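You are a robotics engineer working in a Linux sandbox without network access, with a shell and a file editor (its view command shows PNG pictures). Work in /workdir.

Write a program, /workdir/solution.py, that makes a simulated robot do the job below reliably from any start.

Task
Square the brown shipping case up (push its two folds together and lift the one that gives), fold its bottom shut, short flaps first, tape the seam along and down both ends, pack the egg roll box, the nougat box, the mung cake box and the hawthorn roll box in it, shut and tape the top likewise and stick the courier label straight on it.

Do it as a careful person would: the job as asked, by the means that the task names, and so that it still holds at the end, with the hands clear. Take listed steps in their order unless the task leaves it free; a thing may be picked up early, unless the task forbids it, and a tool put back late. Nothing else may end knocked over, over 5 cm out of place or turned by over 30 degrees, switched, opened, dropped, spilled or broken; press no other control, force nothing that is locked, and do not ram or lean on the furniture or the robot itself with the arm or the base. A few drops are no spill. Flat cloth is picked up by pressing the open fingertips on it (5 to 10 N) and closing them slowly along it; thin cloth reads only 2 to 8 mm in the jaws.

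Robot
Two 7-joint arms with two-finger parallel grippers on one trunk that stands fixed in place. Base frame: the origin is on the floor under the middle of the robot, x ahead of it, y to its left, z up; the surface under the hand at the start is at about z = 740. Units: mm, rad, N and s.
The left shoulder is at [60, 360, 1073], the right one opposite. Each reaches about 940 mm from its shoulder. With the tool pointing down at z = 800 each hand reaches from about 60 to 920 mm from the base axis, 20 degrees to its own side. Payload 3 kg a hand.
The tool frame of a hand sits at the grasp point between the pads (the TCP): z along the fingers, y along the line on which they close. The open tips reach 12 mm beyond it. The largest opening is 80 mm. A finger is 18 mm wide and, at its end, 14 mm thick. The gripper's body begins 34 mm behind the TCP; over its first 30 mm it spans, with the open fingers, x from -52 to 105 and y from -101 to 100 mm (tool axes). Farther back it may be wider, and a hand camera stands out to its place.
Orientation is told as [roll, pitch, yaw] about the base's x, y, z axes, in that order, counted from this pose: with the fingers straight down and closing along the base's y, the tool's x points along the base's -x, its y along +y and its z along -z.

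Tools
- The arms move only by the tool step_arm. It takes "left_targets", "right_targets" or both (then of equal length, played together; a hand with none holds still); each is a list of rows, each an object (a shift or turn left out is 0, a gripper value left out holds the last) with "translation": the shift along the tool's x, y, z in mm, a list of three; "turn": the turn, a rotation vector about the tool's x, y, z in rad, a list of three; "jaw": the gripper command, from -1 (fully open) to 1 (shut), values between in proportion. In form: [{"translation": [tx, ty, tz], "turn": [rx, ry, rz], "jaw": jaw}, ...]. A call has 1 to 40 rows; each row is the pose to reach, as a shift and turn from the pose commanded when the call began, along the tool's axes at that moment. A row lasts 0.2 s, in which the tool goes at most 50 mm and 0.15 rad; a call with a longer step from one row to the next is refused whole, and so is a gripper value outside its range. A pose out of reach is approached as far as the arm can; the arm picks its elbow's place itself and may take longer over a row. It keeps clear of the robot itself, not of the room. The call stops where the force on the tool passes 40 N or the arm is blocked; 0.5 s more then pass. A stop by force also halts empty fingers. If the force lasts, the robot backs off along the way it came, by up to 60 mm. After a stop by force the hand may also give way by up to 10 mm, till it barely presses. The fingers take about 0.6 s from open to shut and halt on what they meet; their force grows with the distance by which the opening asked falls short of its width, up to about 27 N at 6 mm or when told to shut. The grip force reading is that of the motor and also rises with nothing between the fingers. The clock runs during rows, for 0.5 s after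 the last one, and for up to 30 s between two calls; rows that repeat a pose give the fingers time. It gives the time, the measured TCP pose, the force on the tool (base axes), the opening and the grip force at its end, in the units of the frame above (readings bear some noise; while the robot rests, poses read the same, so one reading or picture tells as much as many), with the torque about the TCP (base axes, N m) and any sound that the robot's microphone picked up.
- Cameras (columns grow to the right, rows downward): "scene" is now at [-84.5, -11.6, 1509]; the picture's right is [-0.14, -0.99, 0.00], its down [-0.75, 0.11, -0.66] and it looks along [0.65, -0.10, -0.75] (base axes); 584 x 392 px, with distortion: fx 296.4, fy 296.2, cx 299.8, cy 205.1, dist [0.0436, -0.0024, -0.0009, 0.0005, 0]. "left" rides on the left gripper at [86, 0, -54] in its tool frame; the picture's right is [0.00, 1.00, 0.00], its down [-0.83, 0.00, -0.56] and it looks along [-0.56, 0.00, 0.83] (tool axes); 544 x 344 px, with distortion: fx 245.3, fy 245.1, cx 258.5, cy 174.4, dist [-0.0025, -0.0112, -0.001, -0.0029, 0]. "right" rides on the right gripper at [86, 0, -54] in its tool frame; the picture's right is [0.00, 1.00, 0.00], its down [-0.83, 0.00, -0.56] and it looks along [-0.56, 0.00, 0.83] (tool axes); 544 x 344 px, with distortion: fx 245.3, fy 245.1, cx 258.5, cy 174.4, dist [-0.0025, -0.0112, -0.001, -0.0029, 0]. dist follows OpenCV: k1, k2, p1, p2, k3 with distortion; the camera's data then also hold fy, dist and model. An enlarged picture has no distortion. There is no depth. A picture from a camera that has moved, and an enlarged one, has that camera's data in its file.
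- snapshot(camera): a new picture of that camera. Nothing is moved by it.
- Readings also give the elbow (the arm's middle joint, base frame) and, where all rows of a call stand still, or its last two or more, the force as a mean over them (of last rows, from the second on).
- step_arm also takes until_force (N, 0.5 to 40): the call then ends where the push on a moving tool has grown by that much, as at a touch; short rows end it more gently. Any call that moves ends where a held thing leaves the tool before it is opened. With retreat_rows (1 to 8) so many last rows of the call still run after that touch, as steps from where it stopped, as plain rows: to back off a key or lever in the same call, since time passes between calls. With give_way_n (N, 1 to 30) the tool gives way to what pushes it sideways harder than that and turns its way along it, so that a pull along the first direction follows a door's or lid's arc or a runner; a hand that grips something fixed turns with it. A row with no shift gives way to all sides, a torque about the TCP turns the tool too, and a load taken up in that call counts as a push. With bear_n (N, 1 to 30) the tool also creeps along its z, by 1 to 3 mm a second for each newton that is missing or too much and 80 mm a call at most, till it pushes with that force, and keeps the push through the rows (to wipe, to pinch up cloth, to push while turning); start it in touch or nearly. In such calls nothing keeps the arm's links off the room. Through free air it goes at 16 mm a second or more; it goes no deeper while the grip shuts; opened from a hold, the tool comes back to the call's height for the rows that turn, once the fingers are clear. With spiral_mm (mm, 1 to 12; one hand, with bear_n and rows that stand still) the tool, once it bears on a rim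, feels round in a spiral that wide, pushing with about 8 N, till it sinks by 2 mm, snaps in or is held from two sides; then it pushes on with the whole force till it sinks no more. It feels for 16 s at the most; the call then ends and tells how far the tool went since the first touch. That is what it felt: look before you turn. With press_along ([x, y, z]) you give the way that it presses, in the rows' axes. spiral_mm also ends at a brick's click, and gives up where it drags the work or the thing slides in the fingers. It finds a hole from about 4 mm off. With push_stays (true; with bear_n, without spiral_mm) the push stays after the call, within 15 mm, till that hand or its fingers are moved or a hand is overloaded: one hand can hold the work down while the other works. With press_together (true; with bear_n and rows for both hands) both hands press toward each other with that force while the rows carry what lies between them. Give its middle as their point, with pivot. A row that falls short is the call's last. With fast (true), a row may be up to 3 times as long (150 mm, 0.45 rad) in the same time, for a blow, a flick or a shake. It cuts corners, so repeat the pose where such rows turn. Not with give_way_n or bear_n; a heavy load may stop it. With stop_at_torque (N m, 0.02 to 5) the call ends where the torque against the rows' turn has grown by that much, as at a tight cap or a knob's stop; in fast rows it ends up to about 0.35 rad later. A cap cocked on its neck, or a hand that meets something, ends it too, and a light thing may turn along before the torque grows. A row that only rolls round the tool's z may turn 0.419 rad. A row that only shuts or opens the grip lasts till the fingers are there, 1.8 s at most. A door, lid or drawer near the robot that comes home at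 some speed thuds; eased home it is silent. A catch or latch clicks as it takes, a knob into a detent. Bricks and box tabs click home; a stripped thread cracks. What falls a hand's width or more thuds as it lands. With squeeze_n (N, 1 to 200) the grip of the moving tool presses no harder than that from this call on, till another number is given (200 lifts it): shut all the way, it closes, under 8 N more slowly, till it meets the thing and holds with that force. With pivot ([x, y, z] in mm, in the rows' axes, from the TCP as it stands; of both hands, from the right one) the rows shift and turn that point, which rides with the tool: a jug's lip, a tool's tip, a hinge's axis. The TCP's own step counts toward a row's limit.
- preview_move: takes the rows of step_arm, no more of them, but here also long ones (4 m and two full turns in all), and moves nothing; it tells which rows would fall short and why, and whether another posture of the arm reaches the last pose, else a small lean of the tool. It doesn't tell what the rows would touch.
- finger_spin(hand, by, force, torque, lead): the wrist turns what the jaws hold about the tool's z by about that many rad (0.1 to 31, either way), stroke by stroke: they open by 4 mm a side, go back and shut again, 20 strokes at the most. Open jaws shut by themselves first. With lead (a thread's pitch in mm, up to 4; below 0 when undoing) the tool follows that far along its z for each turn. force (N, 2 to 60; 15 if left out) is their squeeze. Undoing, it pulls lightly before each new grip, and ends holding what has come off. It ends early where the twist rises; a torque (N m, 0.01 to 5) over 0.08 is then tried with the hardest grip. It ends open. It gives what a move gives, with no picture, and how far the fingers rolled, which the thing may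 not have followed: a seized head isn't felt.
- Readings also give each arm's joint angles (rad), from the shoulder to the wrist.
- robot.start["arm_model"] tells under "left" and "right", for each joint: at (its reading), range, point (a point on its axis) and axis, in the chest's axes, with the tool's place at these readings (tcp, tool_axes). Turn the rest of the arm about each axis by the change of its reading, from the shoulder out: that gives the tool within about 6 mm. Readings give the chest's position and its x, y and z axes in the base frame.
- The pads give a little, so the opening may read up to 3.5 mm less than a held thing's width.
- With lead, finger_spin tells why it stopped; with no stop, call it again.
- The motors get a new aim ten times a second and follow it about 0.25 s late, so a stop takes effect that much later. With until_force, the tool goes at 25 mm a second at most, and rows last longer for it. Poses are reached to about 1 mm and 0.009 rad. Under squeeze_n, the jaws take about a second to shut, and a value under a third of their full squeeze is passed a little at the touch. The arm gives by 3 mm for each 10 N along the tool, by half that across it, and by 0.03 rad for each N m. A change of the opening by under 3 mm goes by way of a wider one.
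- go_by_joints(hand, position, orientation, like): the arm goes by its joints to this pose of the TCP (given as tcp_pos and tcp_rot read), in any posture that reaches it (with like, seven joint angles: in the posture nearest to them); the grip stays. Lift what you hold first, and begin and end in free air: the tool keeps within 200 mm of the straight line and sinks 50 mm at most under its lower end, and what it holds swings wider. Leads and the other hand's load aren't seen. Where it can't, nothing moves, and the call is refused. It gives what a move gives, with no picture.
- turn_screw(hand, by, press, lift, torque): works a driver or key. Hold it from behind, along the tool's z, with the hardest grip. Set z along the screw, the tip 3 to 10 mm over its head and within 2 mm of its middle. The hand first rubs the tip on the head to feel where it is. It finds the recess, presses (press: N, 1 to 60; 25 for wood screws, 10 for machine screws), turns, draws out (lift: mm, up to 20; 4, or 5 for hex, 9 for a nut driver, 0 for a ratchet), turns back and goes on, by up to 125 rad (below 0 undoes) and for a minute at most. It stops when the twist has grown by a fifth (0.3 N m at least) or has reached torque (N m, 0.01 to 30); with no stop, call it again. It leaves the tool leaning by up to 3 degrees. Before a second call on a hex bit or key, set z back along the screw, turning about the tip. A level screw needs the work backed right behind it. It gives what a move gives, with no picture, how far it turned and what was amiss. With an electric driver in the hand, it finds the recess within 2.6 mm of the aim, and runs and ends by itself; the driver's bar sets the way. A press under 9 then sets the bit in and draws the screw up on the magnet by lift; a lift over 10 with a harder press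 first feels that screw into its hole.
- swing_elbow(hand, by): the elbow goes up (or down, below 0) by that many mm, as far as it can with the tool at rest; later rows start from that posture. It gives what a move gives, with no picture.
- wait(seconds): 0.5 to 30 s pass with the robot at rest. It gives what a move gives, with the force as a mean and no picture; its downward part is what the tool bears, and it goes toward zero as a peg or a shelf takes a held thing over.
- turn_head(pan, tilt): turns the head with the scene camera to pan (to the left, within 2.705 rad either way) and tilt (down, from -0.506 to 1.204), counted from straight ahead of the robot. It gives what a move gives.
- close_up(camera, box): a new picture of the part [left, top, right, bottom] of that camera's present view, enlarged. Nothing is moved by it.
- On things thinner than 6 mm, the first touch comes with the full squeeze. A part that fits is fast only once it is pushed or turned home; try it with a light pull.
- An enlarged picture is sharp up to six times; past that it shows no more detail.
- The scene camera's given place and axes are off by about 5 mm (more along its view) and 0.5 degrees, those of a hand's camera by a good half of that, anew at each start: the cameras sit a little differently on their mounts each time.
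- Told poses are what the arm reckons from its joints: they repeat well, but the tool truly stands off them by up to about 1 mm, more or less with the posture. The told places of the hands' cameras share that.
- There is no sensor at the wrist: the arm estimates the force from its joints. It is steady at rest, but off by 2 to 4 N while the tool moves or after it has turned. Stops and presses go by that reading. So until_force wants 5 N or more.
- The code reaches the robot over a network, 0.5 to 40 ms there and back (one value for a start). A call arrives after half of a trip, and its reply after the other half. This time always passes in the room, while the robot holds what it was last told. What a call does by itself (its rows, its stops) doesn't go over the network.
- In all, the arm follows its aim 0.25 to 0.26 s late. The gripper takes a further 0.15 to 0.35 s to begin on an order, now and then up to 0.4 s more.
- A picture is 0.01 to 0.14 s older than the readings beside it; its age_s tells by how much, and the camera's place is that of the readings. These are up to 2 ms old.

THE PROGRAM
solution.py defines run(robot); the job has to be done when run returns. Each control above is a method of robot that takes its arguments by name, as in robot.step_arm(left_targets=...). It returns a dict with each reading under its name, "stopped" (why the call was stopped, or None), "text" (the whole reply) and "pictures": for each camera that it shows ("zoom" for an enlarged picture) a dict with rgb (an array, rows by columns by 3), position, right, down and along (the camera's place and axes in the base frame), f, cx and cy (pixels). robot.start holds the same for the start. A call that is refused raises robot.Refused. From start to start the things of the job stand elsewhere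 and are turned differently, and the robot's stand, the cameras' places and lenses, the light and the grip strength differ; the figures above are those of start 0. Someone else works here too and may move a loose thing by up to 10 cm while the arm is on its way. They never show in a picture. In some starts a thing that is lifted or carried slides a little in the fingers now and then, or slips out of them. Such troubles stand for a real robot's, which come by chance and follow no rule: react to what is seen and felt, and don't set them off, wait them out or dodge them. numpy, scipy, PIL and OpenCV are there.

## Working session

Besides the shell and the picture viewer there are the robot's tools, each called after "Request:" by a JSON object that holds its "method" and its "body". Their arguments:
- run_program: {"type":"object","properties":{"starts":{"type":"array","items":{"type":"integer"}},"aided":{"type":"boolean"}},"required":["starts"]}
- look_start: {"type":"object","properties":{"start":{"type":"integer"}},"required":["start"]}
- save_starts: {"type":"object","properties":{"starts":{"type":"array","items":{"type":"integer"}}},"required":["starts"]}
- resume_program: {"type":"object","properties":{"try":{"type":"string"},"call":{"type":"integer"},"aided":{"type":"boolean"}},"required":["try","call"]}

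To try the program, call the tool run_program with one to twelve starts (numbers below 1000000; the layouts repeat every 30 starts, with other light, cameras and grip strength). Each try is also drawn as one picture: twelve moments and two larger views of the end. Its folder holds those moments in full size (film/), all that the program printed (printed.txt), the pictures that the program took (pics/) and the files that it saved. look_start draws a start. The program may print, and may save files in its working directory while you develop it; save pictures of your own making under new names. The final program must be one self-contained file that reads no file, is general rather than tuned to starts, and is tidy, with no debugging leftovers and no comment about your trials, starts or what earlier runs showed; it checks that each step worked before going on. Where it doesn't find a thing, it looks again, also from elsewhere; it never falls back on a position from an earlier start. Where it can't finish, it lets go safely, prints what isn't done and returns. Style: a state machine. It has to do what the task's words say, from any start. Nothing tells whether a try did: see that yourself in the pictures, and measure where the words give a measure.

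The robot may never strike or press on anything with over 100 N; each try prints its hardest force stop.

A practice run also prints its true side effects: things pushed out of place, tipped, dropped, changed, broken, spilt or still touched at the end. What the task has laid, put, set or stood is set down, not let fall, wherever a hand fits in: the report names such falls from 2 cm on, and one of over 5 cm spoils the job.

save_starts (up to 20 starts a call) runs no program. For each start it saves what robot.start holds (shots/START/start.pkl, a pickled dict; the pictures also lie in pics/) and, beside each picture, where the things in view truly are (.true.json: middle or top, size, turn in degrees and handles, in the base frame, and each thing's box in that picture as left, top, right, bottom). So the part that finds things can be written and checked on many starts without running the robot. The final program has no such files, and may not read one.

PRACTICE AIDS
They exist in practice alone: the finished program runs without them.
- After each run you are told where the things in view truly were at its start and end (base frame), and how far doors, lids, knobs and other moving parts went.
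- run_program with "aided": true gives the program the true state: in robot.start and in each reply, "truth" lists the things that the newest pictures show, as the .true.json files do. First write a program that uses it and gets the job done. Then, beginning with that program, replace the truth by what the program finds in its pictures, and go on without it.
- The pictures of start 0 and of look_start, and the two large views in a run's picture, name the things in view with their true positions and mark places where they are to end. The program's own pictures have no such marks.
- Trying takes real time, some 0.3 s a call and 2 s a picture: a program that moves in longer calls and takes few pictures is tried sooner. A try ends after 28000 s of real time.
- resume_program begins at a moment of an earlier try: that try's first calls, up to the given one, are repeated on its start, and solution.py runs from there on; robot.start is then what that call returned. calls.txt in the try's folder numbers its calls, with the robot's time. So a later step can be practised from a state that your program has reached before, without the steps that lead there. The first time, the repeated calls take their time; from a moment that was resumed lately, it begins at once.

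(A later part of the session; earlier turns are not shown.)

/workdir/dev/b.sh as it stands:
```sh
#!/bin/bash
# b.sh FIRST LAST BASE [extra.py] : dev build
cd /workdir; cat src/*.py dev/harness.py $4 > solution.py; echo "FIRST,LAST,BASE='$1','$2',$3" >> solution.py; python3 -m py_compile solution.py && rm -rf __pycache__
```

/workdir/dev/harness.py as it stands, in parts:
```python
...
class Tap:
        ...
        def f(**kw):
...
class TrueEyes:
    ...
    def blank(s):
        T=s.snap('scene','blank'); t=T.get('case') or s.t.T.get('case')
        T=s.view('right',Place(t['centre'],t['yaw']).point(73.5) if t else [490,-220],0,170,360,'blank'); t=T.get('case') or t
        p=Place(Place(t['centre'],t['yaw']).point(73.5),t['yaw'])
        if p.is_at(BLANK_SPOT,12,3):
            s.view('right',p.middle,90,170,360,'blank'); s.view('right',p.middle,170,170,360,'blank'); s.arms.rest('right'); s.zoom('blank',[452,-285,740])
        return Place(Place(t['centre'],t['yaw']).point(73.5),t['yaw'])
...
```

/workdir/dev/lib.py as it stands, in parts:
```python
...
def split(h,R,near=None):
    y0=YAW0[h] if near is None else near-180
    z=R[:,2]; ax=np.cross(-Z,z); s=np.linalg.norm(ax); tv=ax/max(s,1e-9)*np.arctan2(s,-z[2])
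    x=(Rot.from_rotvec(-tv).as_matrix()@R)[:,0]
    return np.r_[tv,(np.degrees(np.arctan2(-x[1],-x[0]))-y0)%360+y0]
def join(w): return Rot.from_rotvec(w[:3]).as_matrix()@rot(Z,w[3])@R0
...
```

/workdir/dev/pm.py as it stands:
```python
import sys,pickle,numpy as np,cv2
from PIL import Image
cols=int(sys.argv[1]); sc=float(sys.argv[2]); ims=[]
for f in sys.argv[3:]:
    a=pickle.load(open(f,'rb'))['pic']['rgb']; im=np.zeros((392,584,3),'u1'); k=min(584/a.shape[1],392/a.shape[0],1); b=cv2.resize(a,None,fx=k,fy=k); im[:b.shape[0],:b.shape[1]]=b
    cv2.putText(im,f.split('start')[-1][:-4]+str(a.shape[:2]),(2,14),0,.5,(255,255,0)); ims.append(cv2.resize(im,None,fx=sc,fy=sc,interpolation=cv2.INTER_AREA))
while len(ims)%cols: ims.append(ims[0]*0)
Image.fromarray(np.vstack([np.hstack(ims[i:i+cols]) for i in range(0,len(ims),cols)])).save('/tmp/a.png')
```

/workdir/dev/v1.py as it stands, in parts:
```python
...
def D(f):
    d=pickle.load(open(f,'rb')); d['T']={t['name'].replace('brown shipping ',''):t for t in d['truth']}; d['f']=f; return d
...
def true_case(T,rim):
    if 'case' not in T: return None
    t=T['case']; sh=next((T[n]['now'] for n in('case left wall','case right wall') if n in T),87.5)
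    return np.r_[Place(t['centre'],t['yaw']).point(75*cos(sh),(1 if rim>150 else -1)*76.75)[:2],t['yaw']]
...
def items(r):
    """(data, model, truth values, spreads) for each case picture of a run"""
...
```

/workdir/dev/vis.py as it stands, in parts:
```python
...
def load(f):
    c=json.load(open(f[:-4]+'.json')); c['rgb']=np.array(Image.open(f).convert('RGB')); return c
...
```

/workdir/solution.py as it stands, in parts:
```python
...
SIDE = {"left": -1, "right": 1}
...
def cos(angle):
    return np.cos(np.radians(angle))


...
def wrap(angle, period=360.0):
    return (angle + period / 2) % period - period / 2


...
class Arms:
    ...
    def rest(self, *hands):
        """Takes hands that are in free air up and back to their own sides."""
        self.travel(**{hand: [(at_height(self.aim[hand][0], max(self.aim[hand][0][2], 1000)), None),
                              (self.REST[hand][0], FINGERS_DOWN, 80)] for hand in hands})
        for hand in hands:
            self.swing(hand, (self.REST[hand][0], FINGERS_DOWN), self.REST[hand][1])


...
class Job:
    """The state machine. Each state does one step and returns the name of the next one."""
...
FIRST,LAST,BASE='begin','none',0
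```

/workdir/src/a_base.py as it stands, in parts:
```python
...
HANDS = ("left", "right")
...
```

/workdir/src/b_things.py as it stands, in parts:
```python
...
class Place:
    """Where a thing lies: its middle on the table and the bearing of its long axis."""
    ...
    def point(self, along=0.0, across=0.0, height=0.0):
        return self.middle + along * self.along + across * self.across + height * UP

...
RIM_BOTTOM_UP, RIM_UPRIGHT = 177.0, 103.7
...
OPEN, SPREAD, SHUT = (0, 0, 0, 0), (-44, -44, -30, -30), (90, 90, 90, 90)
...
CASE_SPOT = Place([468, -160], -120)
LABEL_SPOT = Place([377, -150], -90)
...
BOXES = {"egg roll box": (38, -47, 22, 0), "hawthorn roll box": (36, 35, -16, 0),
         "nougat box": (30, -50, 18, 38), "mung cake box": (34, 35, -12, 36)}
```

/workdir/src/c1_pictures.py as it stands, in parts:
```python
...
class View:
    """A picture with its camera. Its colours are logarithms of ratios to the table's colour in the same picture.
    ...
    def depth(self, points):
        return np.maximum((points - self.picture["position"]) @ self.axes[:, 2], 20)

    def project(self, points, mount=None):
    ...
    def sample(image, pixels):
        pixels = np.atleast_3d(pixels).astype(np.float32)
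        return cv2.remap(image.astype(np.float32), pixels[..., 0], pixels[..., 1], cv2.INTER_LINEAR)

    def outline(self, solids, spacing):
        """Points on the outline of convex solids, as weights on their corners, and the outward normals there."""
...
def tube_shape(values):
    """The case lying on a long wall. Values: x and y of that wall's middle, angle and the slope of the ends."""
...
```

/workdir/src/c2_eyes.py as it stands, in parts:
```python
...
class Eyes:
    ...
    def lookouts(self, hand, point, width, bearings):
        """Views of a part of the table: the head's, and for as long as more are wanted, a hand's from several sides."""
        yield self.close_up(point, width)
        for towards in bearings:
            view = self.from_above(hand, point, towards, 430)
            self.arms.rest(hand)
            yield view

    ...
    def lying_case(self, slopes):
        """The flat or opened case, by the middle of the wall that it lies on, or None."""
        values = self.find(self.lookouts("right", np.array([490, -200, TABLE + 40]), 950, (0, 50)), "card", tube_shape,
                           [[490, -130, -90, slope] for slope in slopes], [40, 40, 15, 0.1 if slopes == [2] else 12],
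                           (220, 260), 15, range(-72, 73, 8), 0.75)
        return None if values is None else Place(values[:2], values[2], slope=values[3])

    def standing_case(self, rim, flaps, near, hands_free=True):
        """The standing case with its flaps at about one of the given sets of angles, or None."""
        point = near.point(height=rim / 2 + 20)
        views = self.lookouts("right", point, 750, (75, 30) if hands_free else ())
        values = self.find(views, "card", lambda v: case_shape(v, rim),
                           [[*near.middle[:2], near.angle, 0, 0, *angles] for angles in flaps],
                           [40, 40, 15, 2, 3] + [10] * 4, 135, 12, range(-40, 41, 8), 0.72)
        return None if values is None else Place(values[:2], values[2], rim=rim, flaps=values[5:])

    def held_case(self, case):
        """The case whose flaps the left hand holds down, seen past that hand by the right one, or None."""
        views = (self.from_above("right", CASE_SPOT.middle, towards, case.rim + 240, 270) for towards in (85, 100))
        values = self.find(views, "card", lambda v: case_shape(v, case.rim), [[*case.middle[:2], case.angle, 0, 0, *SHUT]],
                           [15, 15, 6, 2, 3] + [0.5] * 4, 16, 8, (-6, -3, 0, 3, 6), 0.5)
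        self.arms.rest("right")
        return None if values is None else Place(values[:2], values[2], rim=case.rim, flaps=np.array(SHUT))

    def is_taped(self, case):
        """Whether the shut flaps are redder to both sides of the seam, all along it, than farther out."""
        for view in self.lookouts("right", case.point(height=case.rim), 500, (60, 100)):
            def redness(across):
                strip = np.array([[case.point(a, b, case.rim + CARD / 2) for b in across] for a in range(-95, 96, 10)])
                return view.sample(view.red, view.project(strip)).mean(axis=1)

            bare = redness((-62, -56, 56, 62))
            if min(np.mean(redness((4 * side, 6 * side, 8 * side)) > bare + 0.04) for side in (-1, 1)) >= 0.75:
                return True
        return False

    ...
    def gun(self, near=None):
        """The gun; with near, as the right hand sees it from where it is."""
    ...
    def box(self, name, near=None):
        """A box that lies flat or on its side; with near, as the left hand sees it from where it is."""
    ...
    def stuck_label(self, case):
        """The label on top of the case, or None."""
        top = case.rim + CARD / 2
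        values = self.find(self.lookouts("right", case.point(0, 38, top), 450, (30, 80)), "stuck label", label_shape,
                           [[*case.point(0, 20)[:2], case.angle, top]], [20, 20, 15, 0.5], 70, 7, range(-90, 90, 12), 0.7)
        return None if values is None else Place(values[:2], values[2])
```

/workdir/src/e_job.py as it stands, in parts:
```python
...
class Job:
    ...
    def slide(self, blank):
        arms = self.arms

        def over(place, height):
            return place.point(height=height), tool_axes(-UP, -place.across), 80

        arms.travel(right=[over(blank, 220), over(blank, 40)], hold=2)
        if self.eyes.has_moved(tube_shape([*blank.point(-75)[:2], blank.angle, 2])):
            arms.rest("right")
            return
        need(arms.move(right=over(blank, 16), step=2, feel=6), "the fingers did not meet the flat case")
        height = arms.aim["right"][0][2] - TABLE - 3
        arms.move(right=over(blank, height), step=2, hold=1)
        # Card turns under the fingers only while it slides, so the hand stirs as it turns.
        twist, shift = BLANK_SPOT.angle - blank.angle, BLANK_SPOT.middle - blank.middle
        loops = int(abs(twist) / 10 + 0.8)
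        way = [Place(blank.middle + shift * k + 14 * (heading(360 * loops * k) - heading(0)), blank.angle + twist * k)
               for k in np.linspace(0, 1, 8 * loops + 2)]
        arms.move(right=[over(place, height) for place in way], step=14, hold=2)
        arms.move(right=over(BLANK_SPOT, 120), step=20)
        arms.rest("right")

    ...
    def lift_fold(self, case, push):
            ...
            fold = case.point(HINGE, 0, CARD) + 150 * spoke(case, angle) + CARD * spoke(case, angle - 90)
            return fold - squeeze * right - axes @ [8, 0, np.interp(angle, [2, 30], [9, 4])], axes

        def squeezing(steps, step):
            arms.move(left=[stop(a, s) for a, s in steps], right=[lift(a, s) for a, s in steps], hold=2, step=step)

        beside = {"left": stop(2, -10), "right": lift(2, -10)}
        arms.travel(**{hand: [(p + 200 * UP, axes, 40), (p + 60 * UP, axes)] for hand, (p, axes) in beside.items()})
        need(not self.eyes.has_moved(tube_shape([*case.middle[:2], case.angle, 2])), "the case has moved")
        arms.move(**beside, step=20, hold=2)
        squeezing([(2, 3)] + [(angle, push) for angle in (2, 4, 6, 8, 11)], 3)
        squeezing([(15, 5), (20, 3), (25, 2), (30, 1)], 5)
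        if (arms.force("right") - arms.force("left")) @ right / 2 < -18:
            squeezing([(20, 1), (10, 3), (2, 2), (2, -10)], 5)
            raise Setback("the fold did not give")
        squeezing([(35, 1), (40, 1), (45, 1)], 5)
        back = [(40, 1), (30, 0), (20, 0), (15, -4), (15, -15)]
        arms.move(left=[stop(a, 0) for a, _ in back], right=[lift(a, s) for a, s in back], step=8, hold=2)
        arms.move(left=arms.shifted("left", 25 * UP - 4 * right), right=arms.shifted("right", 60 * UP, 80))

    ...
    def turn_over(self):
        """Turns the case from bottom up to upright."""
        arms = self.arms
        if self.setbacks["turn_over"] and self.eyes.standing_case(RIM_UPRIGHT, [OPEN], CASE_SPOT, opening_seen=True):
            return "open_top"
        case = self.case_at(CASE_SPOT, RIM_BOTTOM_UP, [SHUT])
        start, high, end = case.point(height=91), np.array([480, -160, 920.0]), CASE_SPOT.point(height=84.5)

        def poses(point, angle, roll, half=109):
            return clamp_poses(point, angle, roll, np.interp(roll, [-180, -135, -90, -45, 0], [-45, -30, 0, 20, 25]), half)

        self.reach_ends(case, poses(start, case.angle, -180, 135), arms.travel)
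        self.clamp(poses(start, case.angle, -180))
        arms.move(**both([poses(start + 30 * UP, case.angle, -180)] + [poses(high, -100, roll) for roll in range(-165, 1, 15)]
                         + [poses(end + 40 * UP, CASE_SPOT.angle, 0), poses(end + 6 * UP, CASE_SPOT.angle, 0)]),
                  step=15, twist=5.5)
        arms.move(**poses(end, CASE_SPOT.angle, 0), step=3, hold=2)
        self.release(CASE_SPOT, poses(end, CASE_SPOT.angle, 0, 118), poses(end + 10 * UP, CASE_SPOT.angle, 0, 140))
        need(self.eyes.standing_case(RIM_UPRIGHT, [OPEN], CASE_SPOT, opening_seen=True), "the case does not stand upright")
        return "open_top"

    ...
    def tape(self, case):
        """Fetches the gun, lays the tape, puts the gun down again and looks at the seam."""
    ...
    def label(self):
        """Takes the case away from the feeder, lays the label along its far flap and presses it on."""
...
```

```bash
cd /workdir && python3 - <<'EOF'
import re
p='src/c2_eyes.py'; s=open(p).read()
s=s.replace('''    def standing_case(self, rim, flaps, near, hands_free=True):''','''    def has_moved(self, case):
        """Whether the head sees card beyond the outline of the flat case."""
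        view = self.close_up(case.point(75), 750)
        solids = tube_shape([*case.middle[:2], case.angle, 2])
        weights, normals = view.outline(solids, 5)
        points = weights @ np.vstack(solids)
        beyond = view.project(points) + normals * 10 * view.picture["f"] / view.depth(points)[:, None]
        return np.mean(view.sample(COLOURS["card"](view), beyond) > 0.6) > 0.1

    def standing_case(self, rim, flaps, near, hands_free=True):''')
s=s.replace('''    def is_taped(self, case):
        """Whether the shut flaps are redder to both sides of the seam, all along it, than farther out."""
        for view in self.lookouts("right", case.point(height=case.rim), 500, (60, 100)):''','''    def upright_case(self, near):
        """The open, upright case, or None. Bottom up it would have the same outline, but show its tape."""
        case = self.standing_case(RIM_UPRIGHT, [OPEN], near)
        return None if not case or self.is_taped(Place(case.middle, case.angle, rim=RIM_BOTTOM_UP), ()) else case

    def is_taped(self, case, bearings=(60, 100)):
        """Whether the shut flaps are redder to both sides of the seam, all along it, than farther out."""
        for view in self.lookouts("right", case.point(height=case.rim), 500, bearings):''')
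open(p,'w').write(s)
p='src/e_job.py'; s=open(p).read()
s=s.replace('self.eyes.standing_case(RIM_UPRIGHT, [OPEN], CASE_SPOT, opening_seen=True)','self.eyes.upright_case(CASE_SPOT)')
s=s.replace('''        if self.eyes.has_moved(tube_shape([*blank.point(-75)[:2], blank.angle, 2])):''','''        if self.eyes.has_moved(self.case):''')
s=s.replace('''self.eyes.has_moved(tube_shape([*case.middle[:2], case.angle, 2]))''','''self.eyes.has_moved(case)''')
s=s.replace('''@ right / 2 < -18:''','''@ right / 2 > 18:''')
open(p,'w').write(s)
EOF
cat > dev/v7.py <<'EOF'
exec(open('dev/v1.py').read())
R='runs/069_start8/'
M=pickle.load(open(R+'mount.pk','rb')); print(M)
class Fake(Eyes):
    def __init__(s): 
        s.mounts={c:np.zeros(6) for c in('scene',*HANDS)}
        if isinstance(M,dict): s.mounts.update(M)
        else: s.mounts['scene'],s.mounts['right']=M[0],M[1]
        s.arms=type('A',(),{'rest':lambda *a:None})()
    def use(s,*fs): s.q=[D(glob.glob(R+f'd{f:03d}*.pkl')[0]) for f in fs]; s.d=s.q[0]; return s
    def nxt(s):
        if s.q: s.d=s.q.pop(0)
        s.v=View(s.d['pic'],s.mounts[{'zoom':'scene'}.get(s.d['cam'],s.d['cam'])]); return s.v
    def snapshot(s,c): return s.nxt()
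    def close_up(s,*a): return s.nxt()
    def from_above(s,*a): return s.nxt()
E=Fake(); P=lambda p:None if p is None else {k:(np.round(v,1)) for k,v in p.__dict__.items() if k not in('along','across')}
def T(f):
    t=time.time(); r=f(); print('   %.1fs'%(time.time()-t),P(r) if isinstance(r,Place) else r); return r
print('blank',E.use(40).d['T']['case']['centre']); c=T(lambda:E.lying_case([2])); T(lambda:E.use(40).lying_case([2,20,45,75]))
for d in ([0,0],[15,0],[0,15],[0,-15],[-40,40]): T(lambda:E.use(40).has_moved(Place(c.middle[:2]+d,c.angle)))
print('tube'); T(lambda:E.use(59).lying_case([78])); T(lambda:E.use(59).lying_case([2,20,45,75]))
for n,rim,fl in((74,177.,OPEN),(155,177.,SHUT),(171,103.7,OPEN),(187,103.7,SPREAD),(243,103.7,SPREAD),(321,103.7,SHUT),(343,103.7,SHUT)):
    print(n,true_case(E.use(n).d['T'],rim)); c=T(lambda:E.use(n).standing_case(rim,[fl],CASE_SPOT if n<340 else LABEL_SPOT,False))
    if fl==SHUT: T(lambda:E.use(n).is_taped(c,()))
    if n==171: T(lambda:E.use(n).upright_case(CASE_SPOT))
    if n==155: T(lambda:E.use(n).upright_case(CASE_SPOT)); T(lambda:E.use(157).is_taped(c,()))
    if n==321: T(lambda:E.use(323).is_taped(c,()))
print('held'); T(lambda:E.use(103).held_case(Place(CASE_SPOT.middle,-120,rim=177.)));T(lambda:E.use(269).held_case(Place(CASE_SPOT.middle,-120,rim=103.7)))
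print('label'); T(lambda:E.use(354).stuck_label(c)); print(E.d['T'].get('courier label')); T(lambda:E.use(343).stuck_label(c))
print('gun'); T(lambda:E.use(18).gun())
print('box'); [T(lambda:E.use(192).box(b)) for b in BOXES]
print('lab'); T(lambda:E.use(335).label())
EOF
python3 dev/v7.py
```

```text
{'right': array([ 3.2, -3.2,  1.8, -0.1, -0. , -0. ]), 'zoom': array([ 2.3,  0.3, 14.3,  0. , -0.4,  0.1]), 'scene': array([ 2.3,  0.3, 14.3,  0. , -0.4,  0.1]), 'left': array([0., 0., 0., 0., 0., 0.])}
blank [454.0, -209.0, 742.0]
   0.7s {'middle': array([ 453.3, -208.3,  740. ]), 'angle': np.float64(-91.7), 'slope': np.float64(2.0)}
   2.8s {'middle': array([ 453.3, -208.3,  740. ]), 'angle': np.float64(-91.7), 'slope': np.float64(2.1)}Traceback (most recent call last):
  File "/workdir/dev/v7.py", line 21, in <module>
    for d in ([0,0],[15,0],[0,15],[0,-15],[-40,40]): T(lambda:E.use(40).has_moved(Place(c.middle[:2]+d,c.angle)))
                                                     ~^^^^^^^^^^^^^^^^^^^^^^^^^^^^^^^^^^^^^^^^^^^^^^^^^^^^^^^^^^^
  File "/workdir/dev/v7.py", line 19, in T
    t=time.time(); r=f(); print('   %.1fs'%(time.time()-t),P(r) if isinstance(r,Place) else r); return r
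                     ~^^
  File "/workdir/dev/v7.py", line 21, in <lambda>
    for d in ([0,0],[15,0],[0,15],[0,-15],[-40,40]): T(lambda:E.use(40).has_moved(Place(c.middle[:2]+d,c.angle)))
                                                              ~~~~~~~~~~~~~~~~~~~^^^^^^^^^^^^^^^^^^^^^^^^^^^^^^^
  File "<string>", line 594, in has_moved
  File "<string>", line 362, in sample
IndexError: index 1 is out of bounds for axis 2 with size 1
```

```bash
cd /workdir && sed -i 's/pixels = np.atleast_3d(pixels).astype(np.float32)/pixels = pixels.reshape(len(pixels), -1, 2).astype(np.float32)/' src/c1_pictures.py && python3 dev/v7.py
```

```text
{'right': array([ 3.2, -3.2,  1.8, -0.1, -0. , -0. ]), 'zoom': array([ 2.3,  0.3, 14.3,  0. , -0.4,  0.1]), 'scene': array([ 2.3,  0.3, 14.3,  0. , -0.4,  0.1]), 'left': array([0., 0., 0., 0., 0., 0.])}
blank [454.0, -209.0, 742.0]
   0.7s {'middle': array([ 453.3, -208.3,  740. ]), 'angle': np.float64(-91.7), 'slope': np.float64(2.0)}
   2.7s {'middle': array([ 453.3, -208.3,  740. ]), 'angle': np.float64(-91.7), 'slope': np.float64(2.1)}
   0.0s False
   0.0s True
   0.0s True
   0.0s True
   0.0s True
tube
   0.5s {'middle': array([ 453.3, -271.1,  740. ]), 'angle': np.float64(-91.6), 'slope': np.float64(76.9)}
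   2.6s {'middle': array([ 453.3, -271.1,  740. ]), 'angle': np.float64(-91.6), 'slope': np.float64(76.9)}
74 [ 468.1 -159.1 -121. ]
   0.7s {'middle': array([ 468.3, -158.2,  740. ]), 'angle': np.float64(-120.5), 'rim': np.float64(177.0), 'flaps': array([ 0.2, -0.9,  5.9,  2.1])}
155 [ 471.5 -155.2 -119. ]
   0.5s {'middle': array([ 472.1, -154.3,  740. ]), 'angle': np.float64(-119.1), 'rim': np.float64(177.0), 'flaps': array([98.1, 90. , 90.6, 82.4])}
   0.0s True
   0.4s None
   0.0s True
171 [ 468.5 -160.3 -121. ]
   0.4s {'middle': array([ 468.7, -158.4,  740. ]), 'angle': np.float64(-120.9), 'rim': np.float64(103.7), 'flaps': array([ 0.7, -4.4,  8.4,  1. ])}
   0.4s {'middle': array([ 468.7, -158.4,  740. ]), 'angle': np.float64(-120.9), 'rim': np.float64(103.7), 'flaps': array([ 0.7, -4.4,  8.4,  1. ])}
187 [ 467.2 -164.1 -122. ]
   0.5s {'middle': array([ 466.1, -163.8,  740. ]), 'angle': np.float64(-121.4), 'rim': np.float64(103.7), 'flaps': array([-47.1, -43.6, -28. , -32.4])}
243 [ 467.2 -164.1 -122. ]
   0.4s {'middle': array([ 466.2, -164.5,  740. ]), 'angle': np.float64(-121.5), 'rim': np.float64(103.7), 'flaps': array([-47.2, -43.5, -28.1, -32.3])}
321 [ 468.5 -166.3 -121. ]
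   0.3s {'middle': array([ 467.9, -166.2,  740. ]), 'angle': np.float64(-120.8), 'rim': np.float64(103.7), 'flaps': array([97.2, 90. , 95.5, 81.7])}
   0.0s True
   0.0s True
343 [ 378.2 -148.9  -91. ]
   0.4s {'middle': array([ 377.3, -147.8,  740. ]), 'angle': np.float64(-90.4), 'rim': np.float64(103.7), 'flaps': array([98.9, 90. , 81.7, 90.3])}
   0.0s True
held
   0.4s {'middle': array([ 471.1, -153.5,  740. ]), 'angle': np.float64(-118.8), 'rim': np.float64(177.0), 'flaps': array([90, 90, 90, 90])}
   0.3s {'middle': array([ 467.2, -164.5,  740. ]), 'angle': np.float64(-120.5), 'rim': np.float64(103.7), 'flaps': array([90, 90, 90, 90])}
label
   0.3s None
{'name': 'courier label', 'centre': [417.0, -148.0, 845.0], 'size': [60.0, 90.0, 0.0], 'yaw': -1.0, 'tilt': 0, 'foot_top_z': [845.0, 846.0]}
   0.3s None
gun
   0.3s {'middle': array([ 536.7, -623.3,  740. ]), 'angle': np.float64(-11.1)}
box
   0.4s {'middle': array([616.2, 282.2, 740. ]), 'angle': np.float64(59.0), 'foot': np.float64(5.4), 'width': np.float64(48.0), 'height': np.float64(38.0)}
   0.4s {'middle': array([738.1, 326.3, 740. ]), 'angle': np.float64(49.5), 'foot': np.float64(6.3), 'width': np.float64(48.0), 'height': np.float64(36.0)}
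   0.3s {'middle': array([687.1, 235.7, 740. ]), 'angle': np.float64(51.8), 'foot': np.float64(5.5), 'width': np.float64(48.0), 'height': np.float64(30.0)}
   0.4s {'middle': array([690.8, 385.1, 740. ]), 'angle': np.float64(64.2), 'foot': np.float64(7.0), 'width': np.float64(48.0), 'height': np.float64(34.0)}
lab
   0.1s {'middle': array([763.6, -13.1, 740. ]), 'angle': np.float64(28.4)}
```

```bash
cd /workdir && python3 dev/pm.py 2 1 runs/069_start8/d354_end_zoom.pkl runs/069_start8/d321_shut_zoom.pkl; ls runs/064_start0 runs/064_start0/pics | head -40
```

```text
runs/064_start0:
calls.txt
film
film.png
log.txt
pics
printed.txt
solution.py
v01_over_293.png
v02_half_295.png
v03_flat_297.png
v04_open_299.png
v05_back_301.png
v06_back2_303.png
v07_away_305.png
v08_end_306.png

runs/064_start0/pics:
351_scene.json
351_scene.png
352_zoom.json
352_zoom.png
354_zoom.json
354_zoom.png
356_zoom.json
356_zoom.png
358_zoom.json
358_zoom.png
360_zoom.json
360_zoom.png
362_zoom.json
362_zoom.png
364_zoom.json
364_zoom.png
365_zoom.json
365_zoom.png
```

View /tmp/a.png

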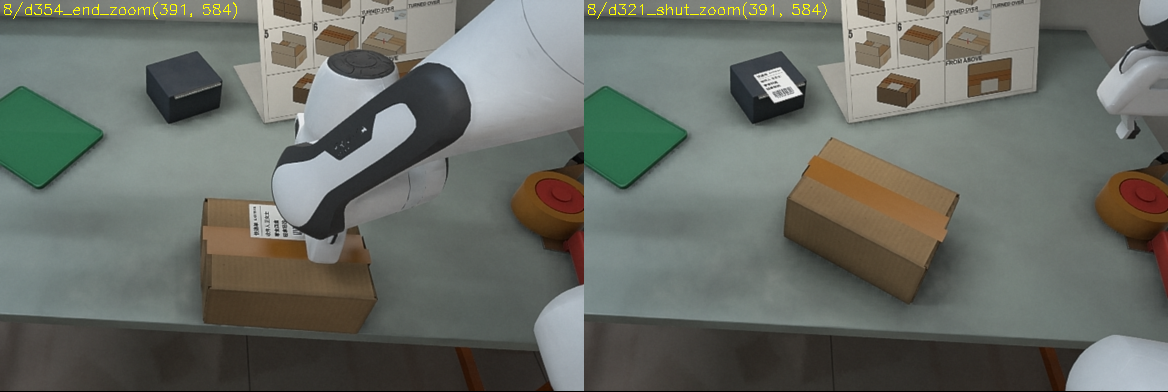

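```bash
cd /workdir && cp dev/harness.py dev/harness_v1.py && cat > dev/harness.py <<'EOF'


# ======================= dev harness
import pickle, sys, traceback, time
from PIL import Image
np.set_printoptions(precision=1,suppress=True,linewidth=200)
_log=open('log.txt','w')
def log(*a): print(*a,file=_log,flush=True)
_print=print
def print(*a,**k):
    _print(*a,**k)
    if 'file' not in k: log('!!',*a)
def log(*a): _print(*a,file=_log,flush=True)
SKIP={'f','call','_play','move','travel','swing','grip','run','<module>','squeezing','snapshot','close_up','lookouts','find','from_above','<genexpr>','<listcomp>','wrapped','<lambda>'}
class Tap:
    """counts and logs calls"""
    def __init__(s,robot,base): s.r=robot; s.n=base; s.start=robot.start; s.Refused=robot.Refused; s.T={}; s.now={}; s.job=None; s.last=robot.start
    def __getattr__(s,name):
        def f(**kw):
            r=getattr(s.r,name)(**kw); s.n+=1
            fr=[x for x in traceback.extract_stack() if x.name not in SKIP][-1]
            if 'left_tcp_pos' in r:
                s.last=r
                hs=[h for h in HANDS if h+'_targets' in kw or kw.get('hand')==h]
                t=' '.join(f"{h[0].upper()}{np.array(r[h+'_tcp_pos'])} F{np.array(r.get(h+'_mean force') or r[h+'_force']).round()} g{r[h+'_finger_gap']:.1f} q{np.array(r[h+'_joint angles'])}" for h in hs)
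                if fr.name=='roll': t+=f" Tb{np.array(r['right_torque'])@CASE_SPOT.across*1000:.0f}"
                x=r.get('heard') or ''
                if r['stopped']: x+=' STOP '+r['stopped'][:130]
                if 'out of reach' in r['text']: x+=' REACH '+[l for l in r['text'].split('\n') if 'out of reach' in l][0][:170]
                log(f"{s.n} {fr.name}",' '.join(t.split()),x)
            if r.get('pictures') and name in('snapshot','close_up'):
                cam=next(iter(r['pictures']))
                pickle.dump({'pic':r['pictures'][cam],'truth':r.get('truth',[]),'cam':cam,'reading':{k:v for k,v in s.last.items() if k!='pictures'},'mounts':s.job.eyes.mounts},open(f'd{s.n:03d}_{fr.name}_{cam}.pkl','wb'))
                s.now={t['name'].replace('brown shipping ',''):t for t in r.get('truth',[])}
                for k,t in s.now.items():
                    o=s.T.get(k)
                    if o and 'centre' in t and not k.startswith('case ') and np.linalg.norm(np.subtract(t['centre'],o['centre']))>4: log(f"{s.n} MOVED {k} {o['centre']} {o.get('yaw')} -> {t['centre']} {t.get('yaw')} tilt {t.get('tilt')}")
                s.T.update(s.now)
            return r
        return f
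def spy(job,tap):
    shares=[]; real_fit=fit
    def logged(*a,**k):
        v,sh=real_fit(*a,**k); shares.append(round(float(sh),2)); return v,sh
    globals()['fit']=logged
    def truth(name,args,r):
        T=tap.now
        if 'case' in name and 'case' in T:
            t=T['case']; sh=lambda n:''.join(w[0] if w not in('back','bottom') else {'back':'b','bottom':'B'}[w] for w in n.split()[1:])
            txt=' '.join(f"{sh(n)}={x['now']:.0f}" for n,x in sorted(T.items()) if 'now' in x)
            if name=='lying_case' or t['tilt']<45: return np.r_[t['centre'][:2],t['yaw']],f"tilt{t['tilt']} "+txt
            w=next((T[n]['now'] for n in('case left wall','case right wall') if n in T),87.5)
            return np.r_[Place(t['centre'],t['yaw']).point(75*cos(w),(1 if t['centre'][2]>830 else -1)*76.75)[:2],t['yaw']],f"z{t['centre'][2]} "+txt
        if name=='gun' and 'red tape gun' in T: t=T['red tape gun']; return np.r_[Place(t['centre'],t['yaw']).point(37.8,9.1)[:2],t['yaw']],f"tilt{t['tilt']}"
        if name in('box','is_packed') and args[0] in T: t=T[args[0]]; return np.r_[t['centre'][:2],t['yaw']],f"tilt{t['tilt']} z{t['foot_top_z']}"
        if 'label' in name and 'courier label' in T: t=T['courier label']; return np.r_[t['centre'][:2],t['yaw']+90],f"tilt{t['tilt']} z{t['foot_top_z']}"
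        return None,''
    for name in('calibrate','lying_case','has_moved','standing_case','held_case','is_taped','gun','box','is_packed','label','stuck_label'):
        def wrapped(*a,_n=name,_f=getattr(job.eyes,name),**k):
            shares.clear(); r=_f(*a,**k); tv,txt=truth(_n,a,r)
            if isinstance(r,Place):
                o=f"{r.middle[:2]} {r.angle:.1f}"+''.join(f" {x}={np.round(r.__dict__[x],1)}" for x in('slope','flaps','foot','width') if x in r.__dict__)
                if tv is not None: o+=f" err{np.r_[r.middle[:2]-tv[:2],wrap(r.angle-tv[2],180)]}"
            else: o=f"{r} true{tv}"
            if _n=='calibrate': o=f"{job.eyes.calibrated} {job.eyes.mounts}"
            log(f"{tap.n} SEE {_n}",a[0] if a and isinstance(a[0],str) else '',' '.join(o.split()),shares,txt); return r
        setattr(job.eyes,name,wrapped)
    class Done(Exception): pass
    for name in job.STATES:
        def wrapped(_n=name,_f=getattr(job,name)):
            if _n==LAST: raise Done
            log('==',_n,'from call',tap.n,'t',tap.last.get('time_s')); return _f()
        setattr(job,name,wrapped)
    return Done
def shot(job,tag,view): Image.fromarray(view.picture['rgb']).save(f'v{job.tap.n:03d}_{tag}.png')
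def look_ends(job,case,z,tag):
    for hand in HANDS:
        end=case.point(SIDE[hand]*112)
        try: shot(job,tag+'_'+hand,job.eyes.from_above(hand,end,case.angle+(180 if hand=='right' else 0),z+150,240))
        except Setback as e: log('look_ends',e)
        job.arms.rest(hand)
def run(robot):
    tap=Tap(robot,BASE)
    if 'left_tcp_pos' not in robot.start: tap.start=tap.wait(seconds=.5)
    job=tap.job=Job(tap); job.tap=tap; Done=spy(job,tap); setup(job)
    try:
        job.run(FIRST); log('== end at call',tap.n,'t',tap.last.get('time_s'),dict(job.setbacks))
        finish(job)
    except Done: log('== stopped at call',tap.n)
    except Exception: log(traceback.format_exc())
    shot(job,'end',job.eyes.close_up(np.array([450,-170,820]),600)); log('END',tap.T.get('courier label'),tap.T.get('case'))
def setup(job): pass
def finish(job):
    if len(job.packed)==4: look_ends(job,LABEL_SPOT,60,'ends')
EOF
cat > dev/s.sh <<'EOF'
#!/bin/bash
# s.sh N [pattern] : short log of the N latest runs
cd /workdir; for d in $(ls -d runs/*/ | sort -V | tail -${1:-1}); do echo "#### $d"; cat $d/log.txt | sed 's/ q\[[^]]*\]//g; s/\[ /[/g' | grep -E "${2:-^==|STOP|REACH|SEE|MOVED|Error|^!!|^END|File}" | cut -c1-${3:-190}; done; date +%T
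EOF
dev/b.sh begin none 0; python3 -m pyflakes solution.py 2>/dev/null | head
```

```text
(no output)
```

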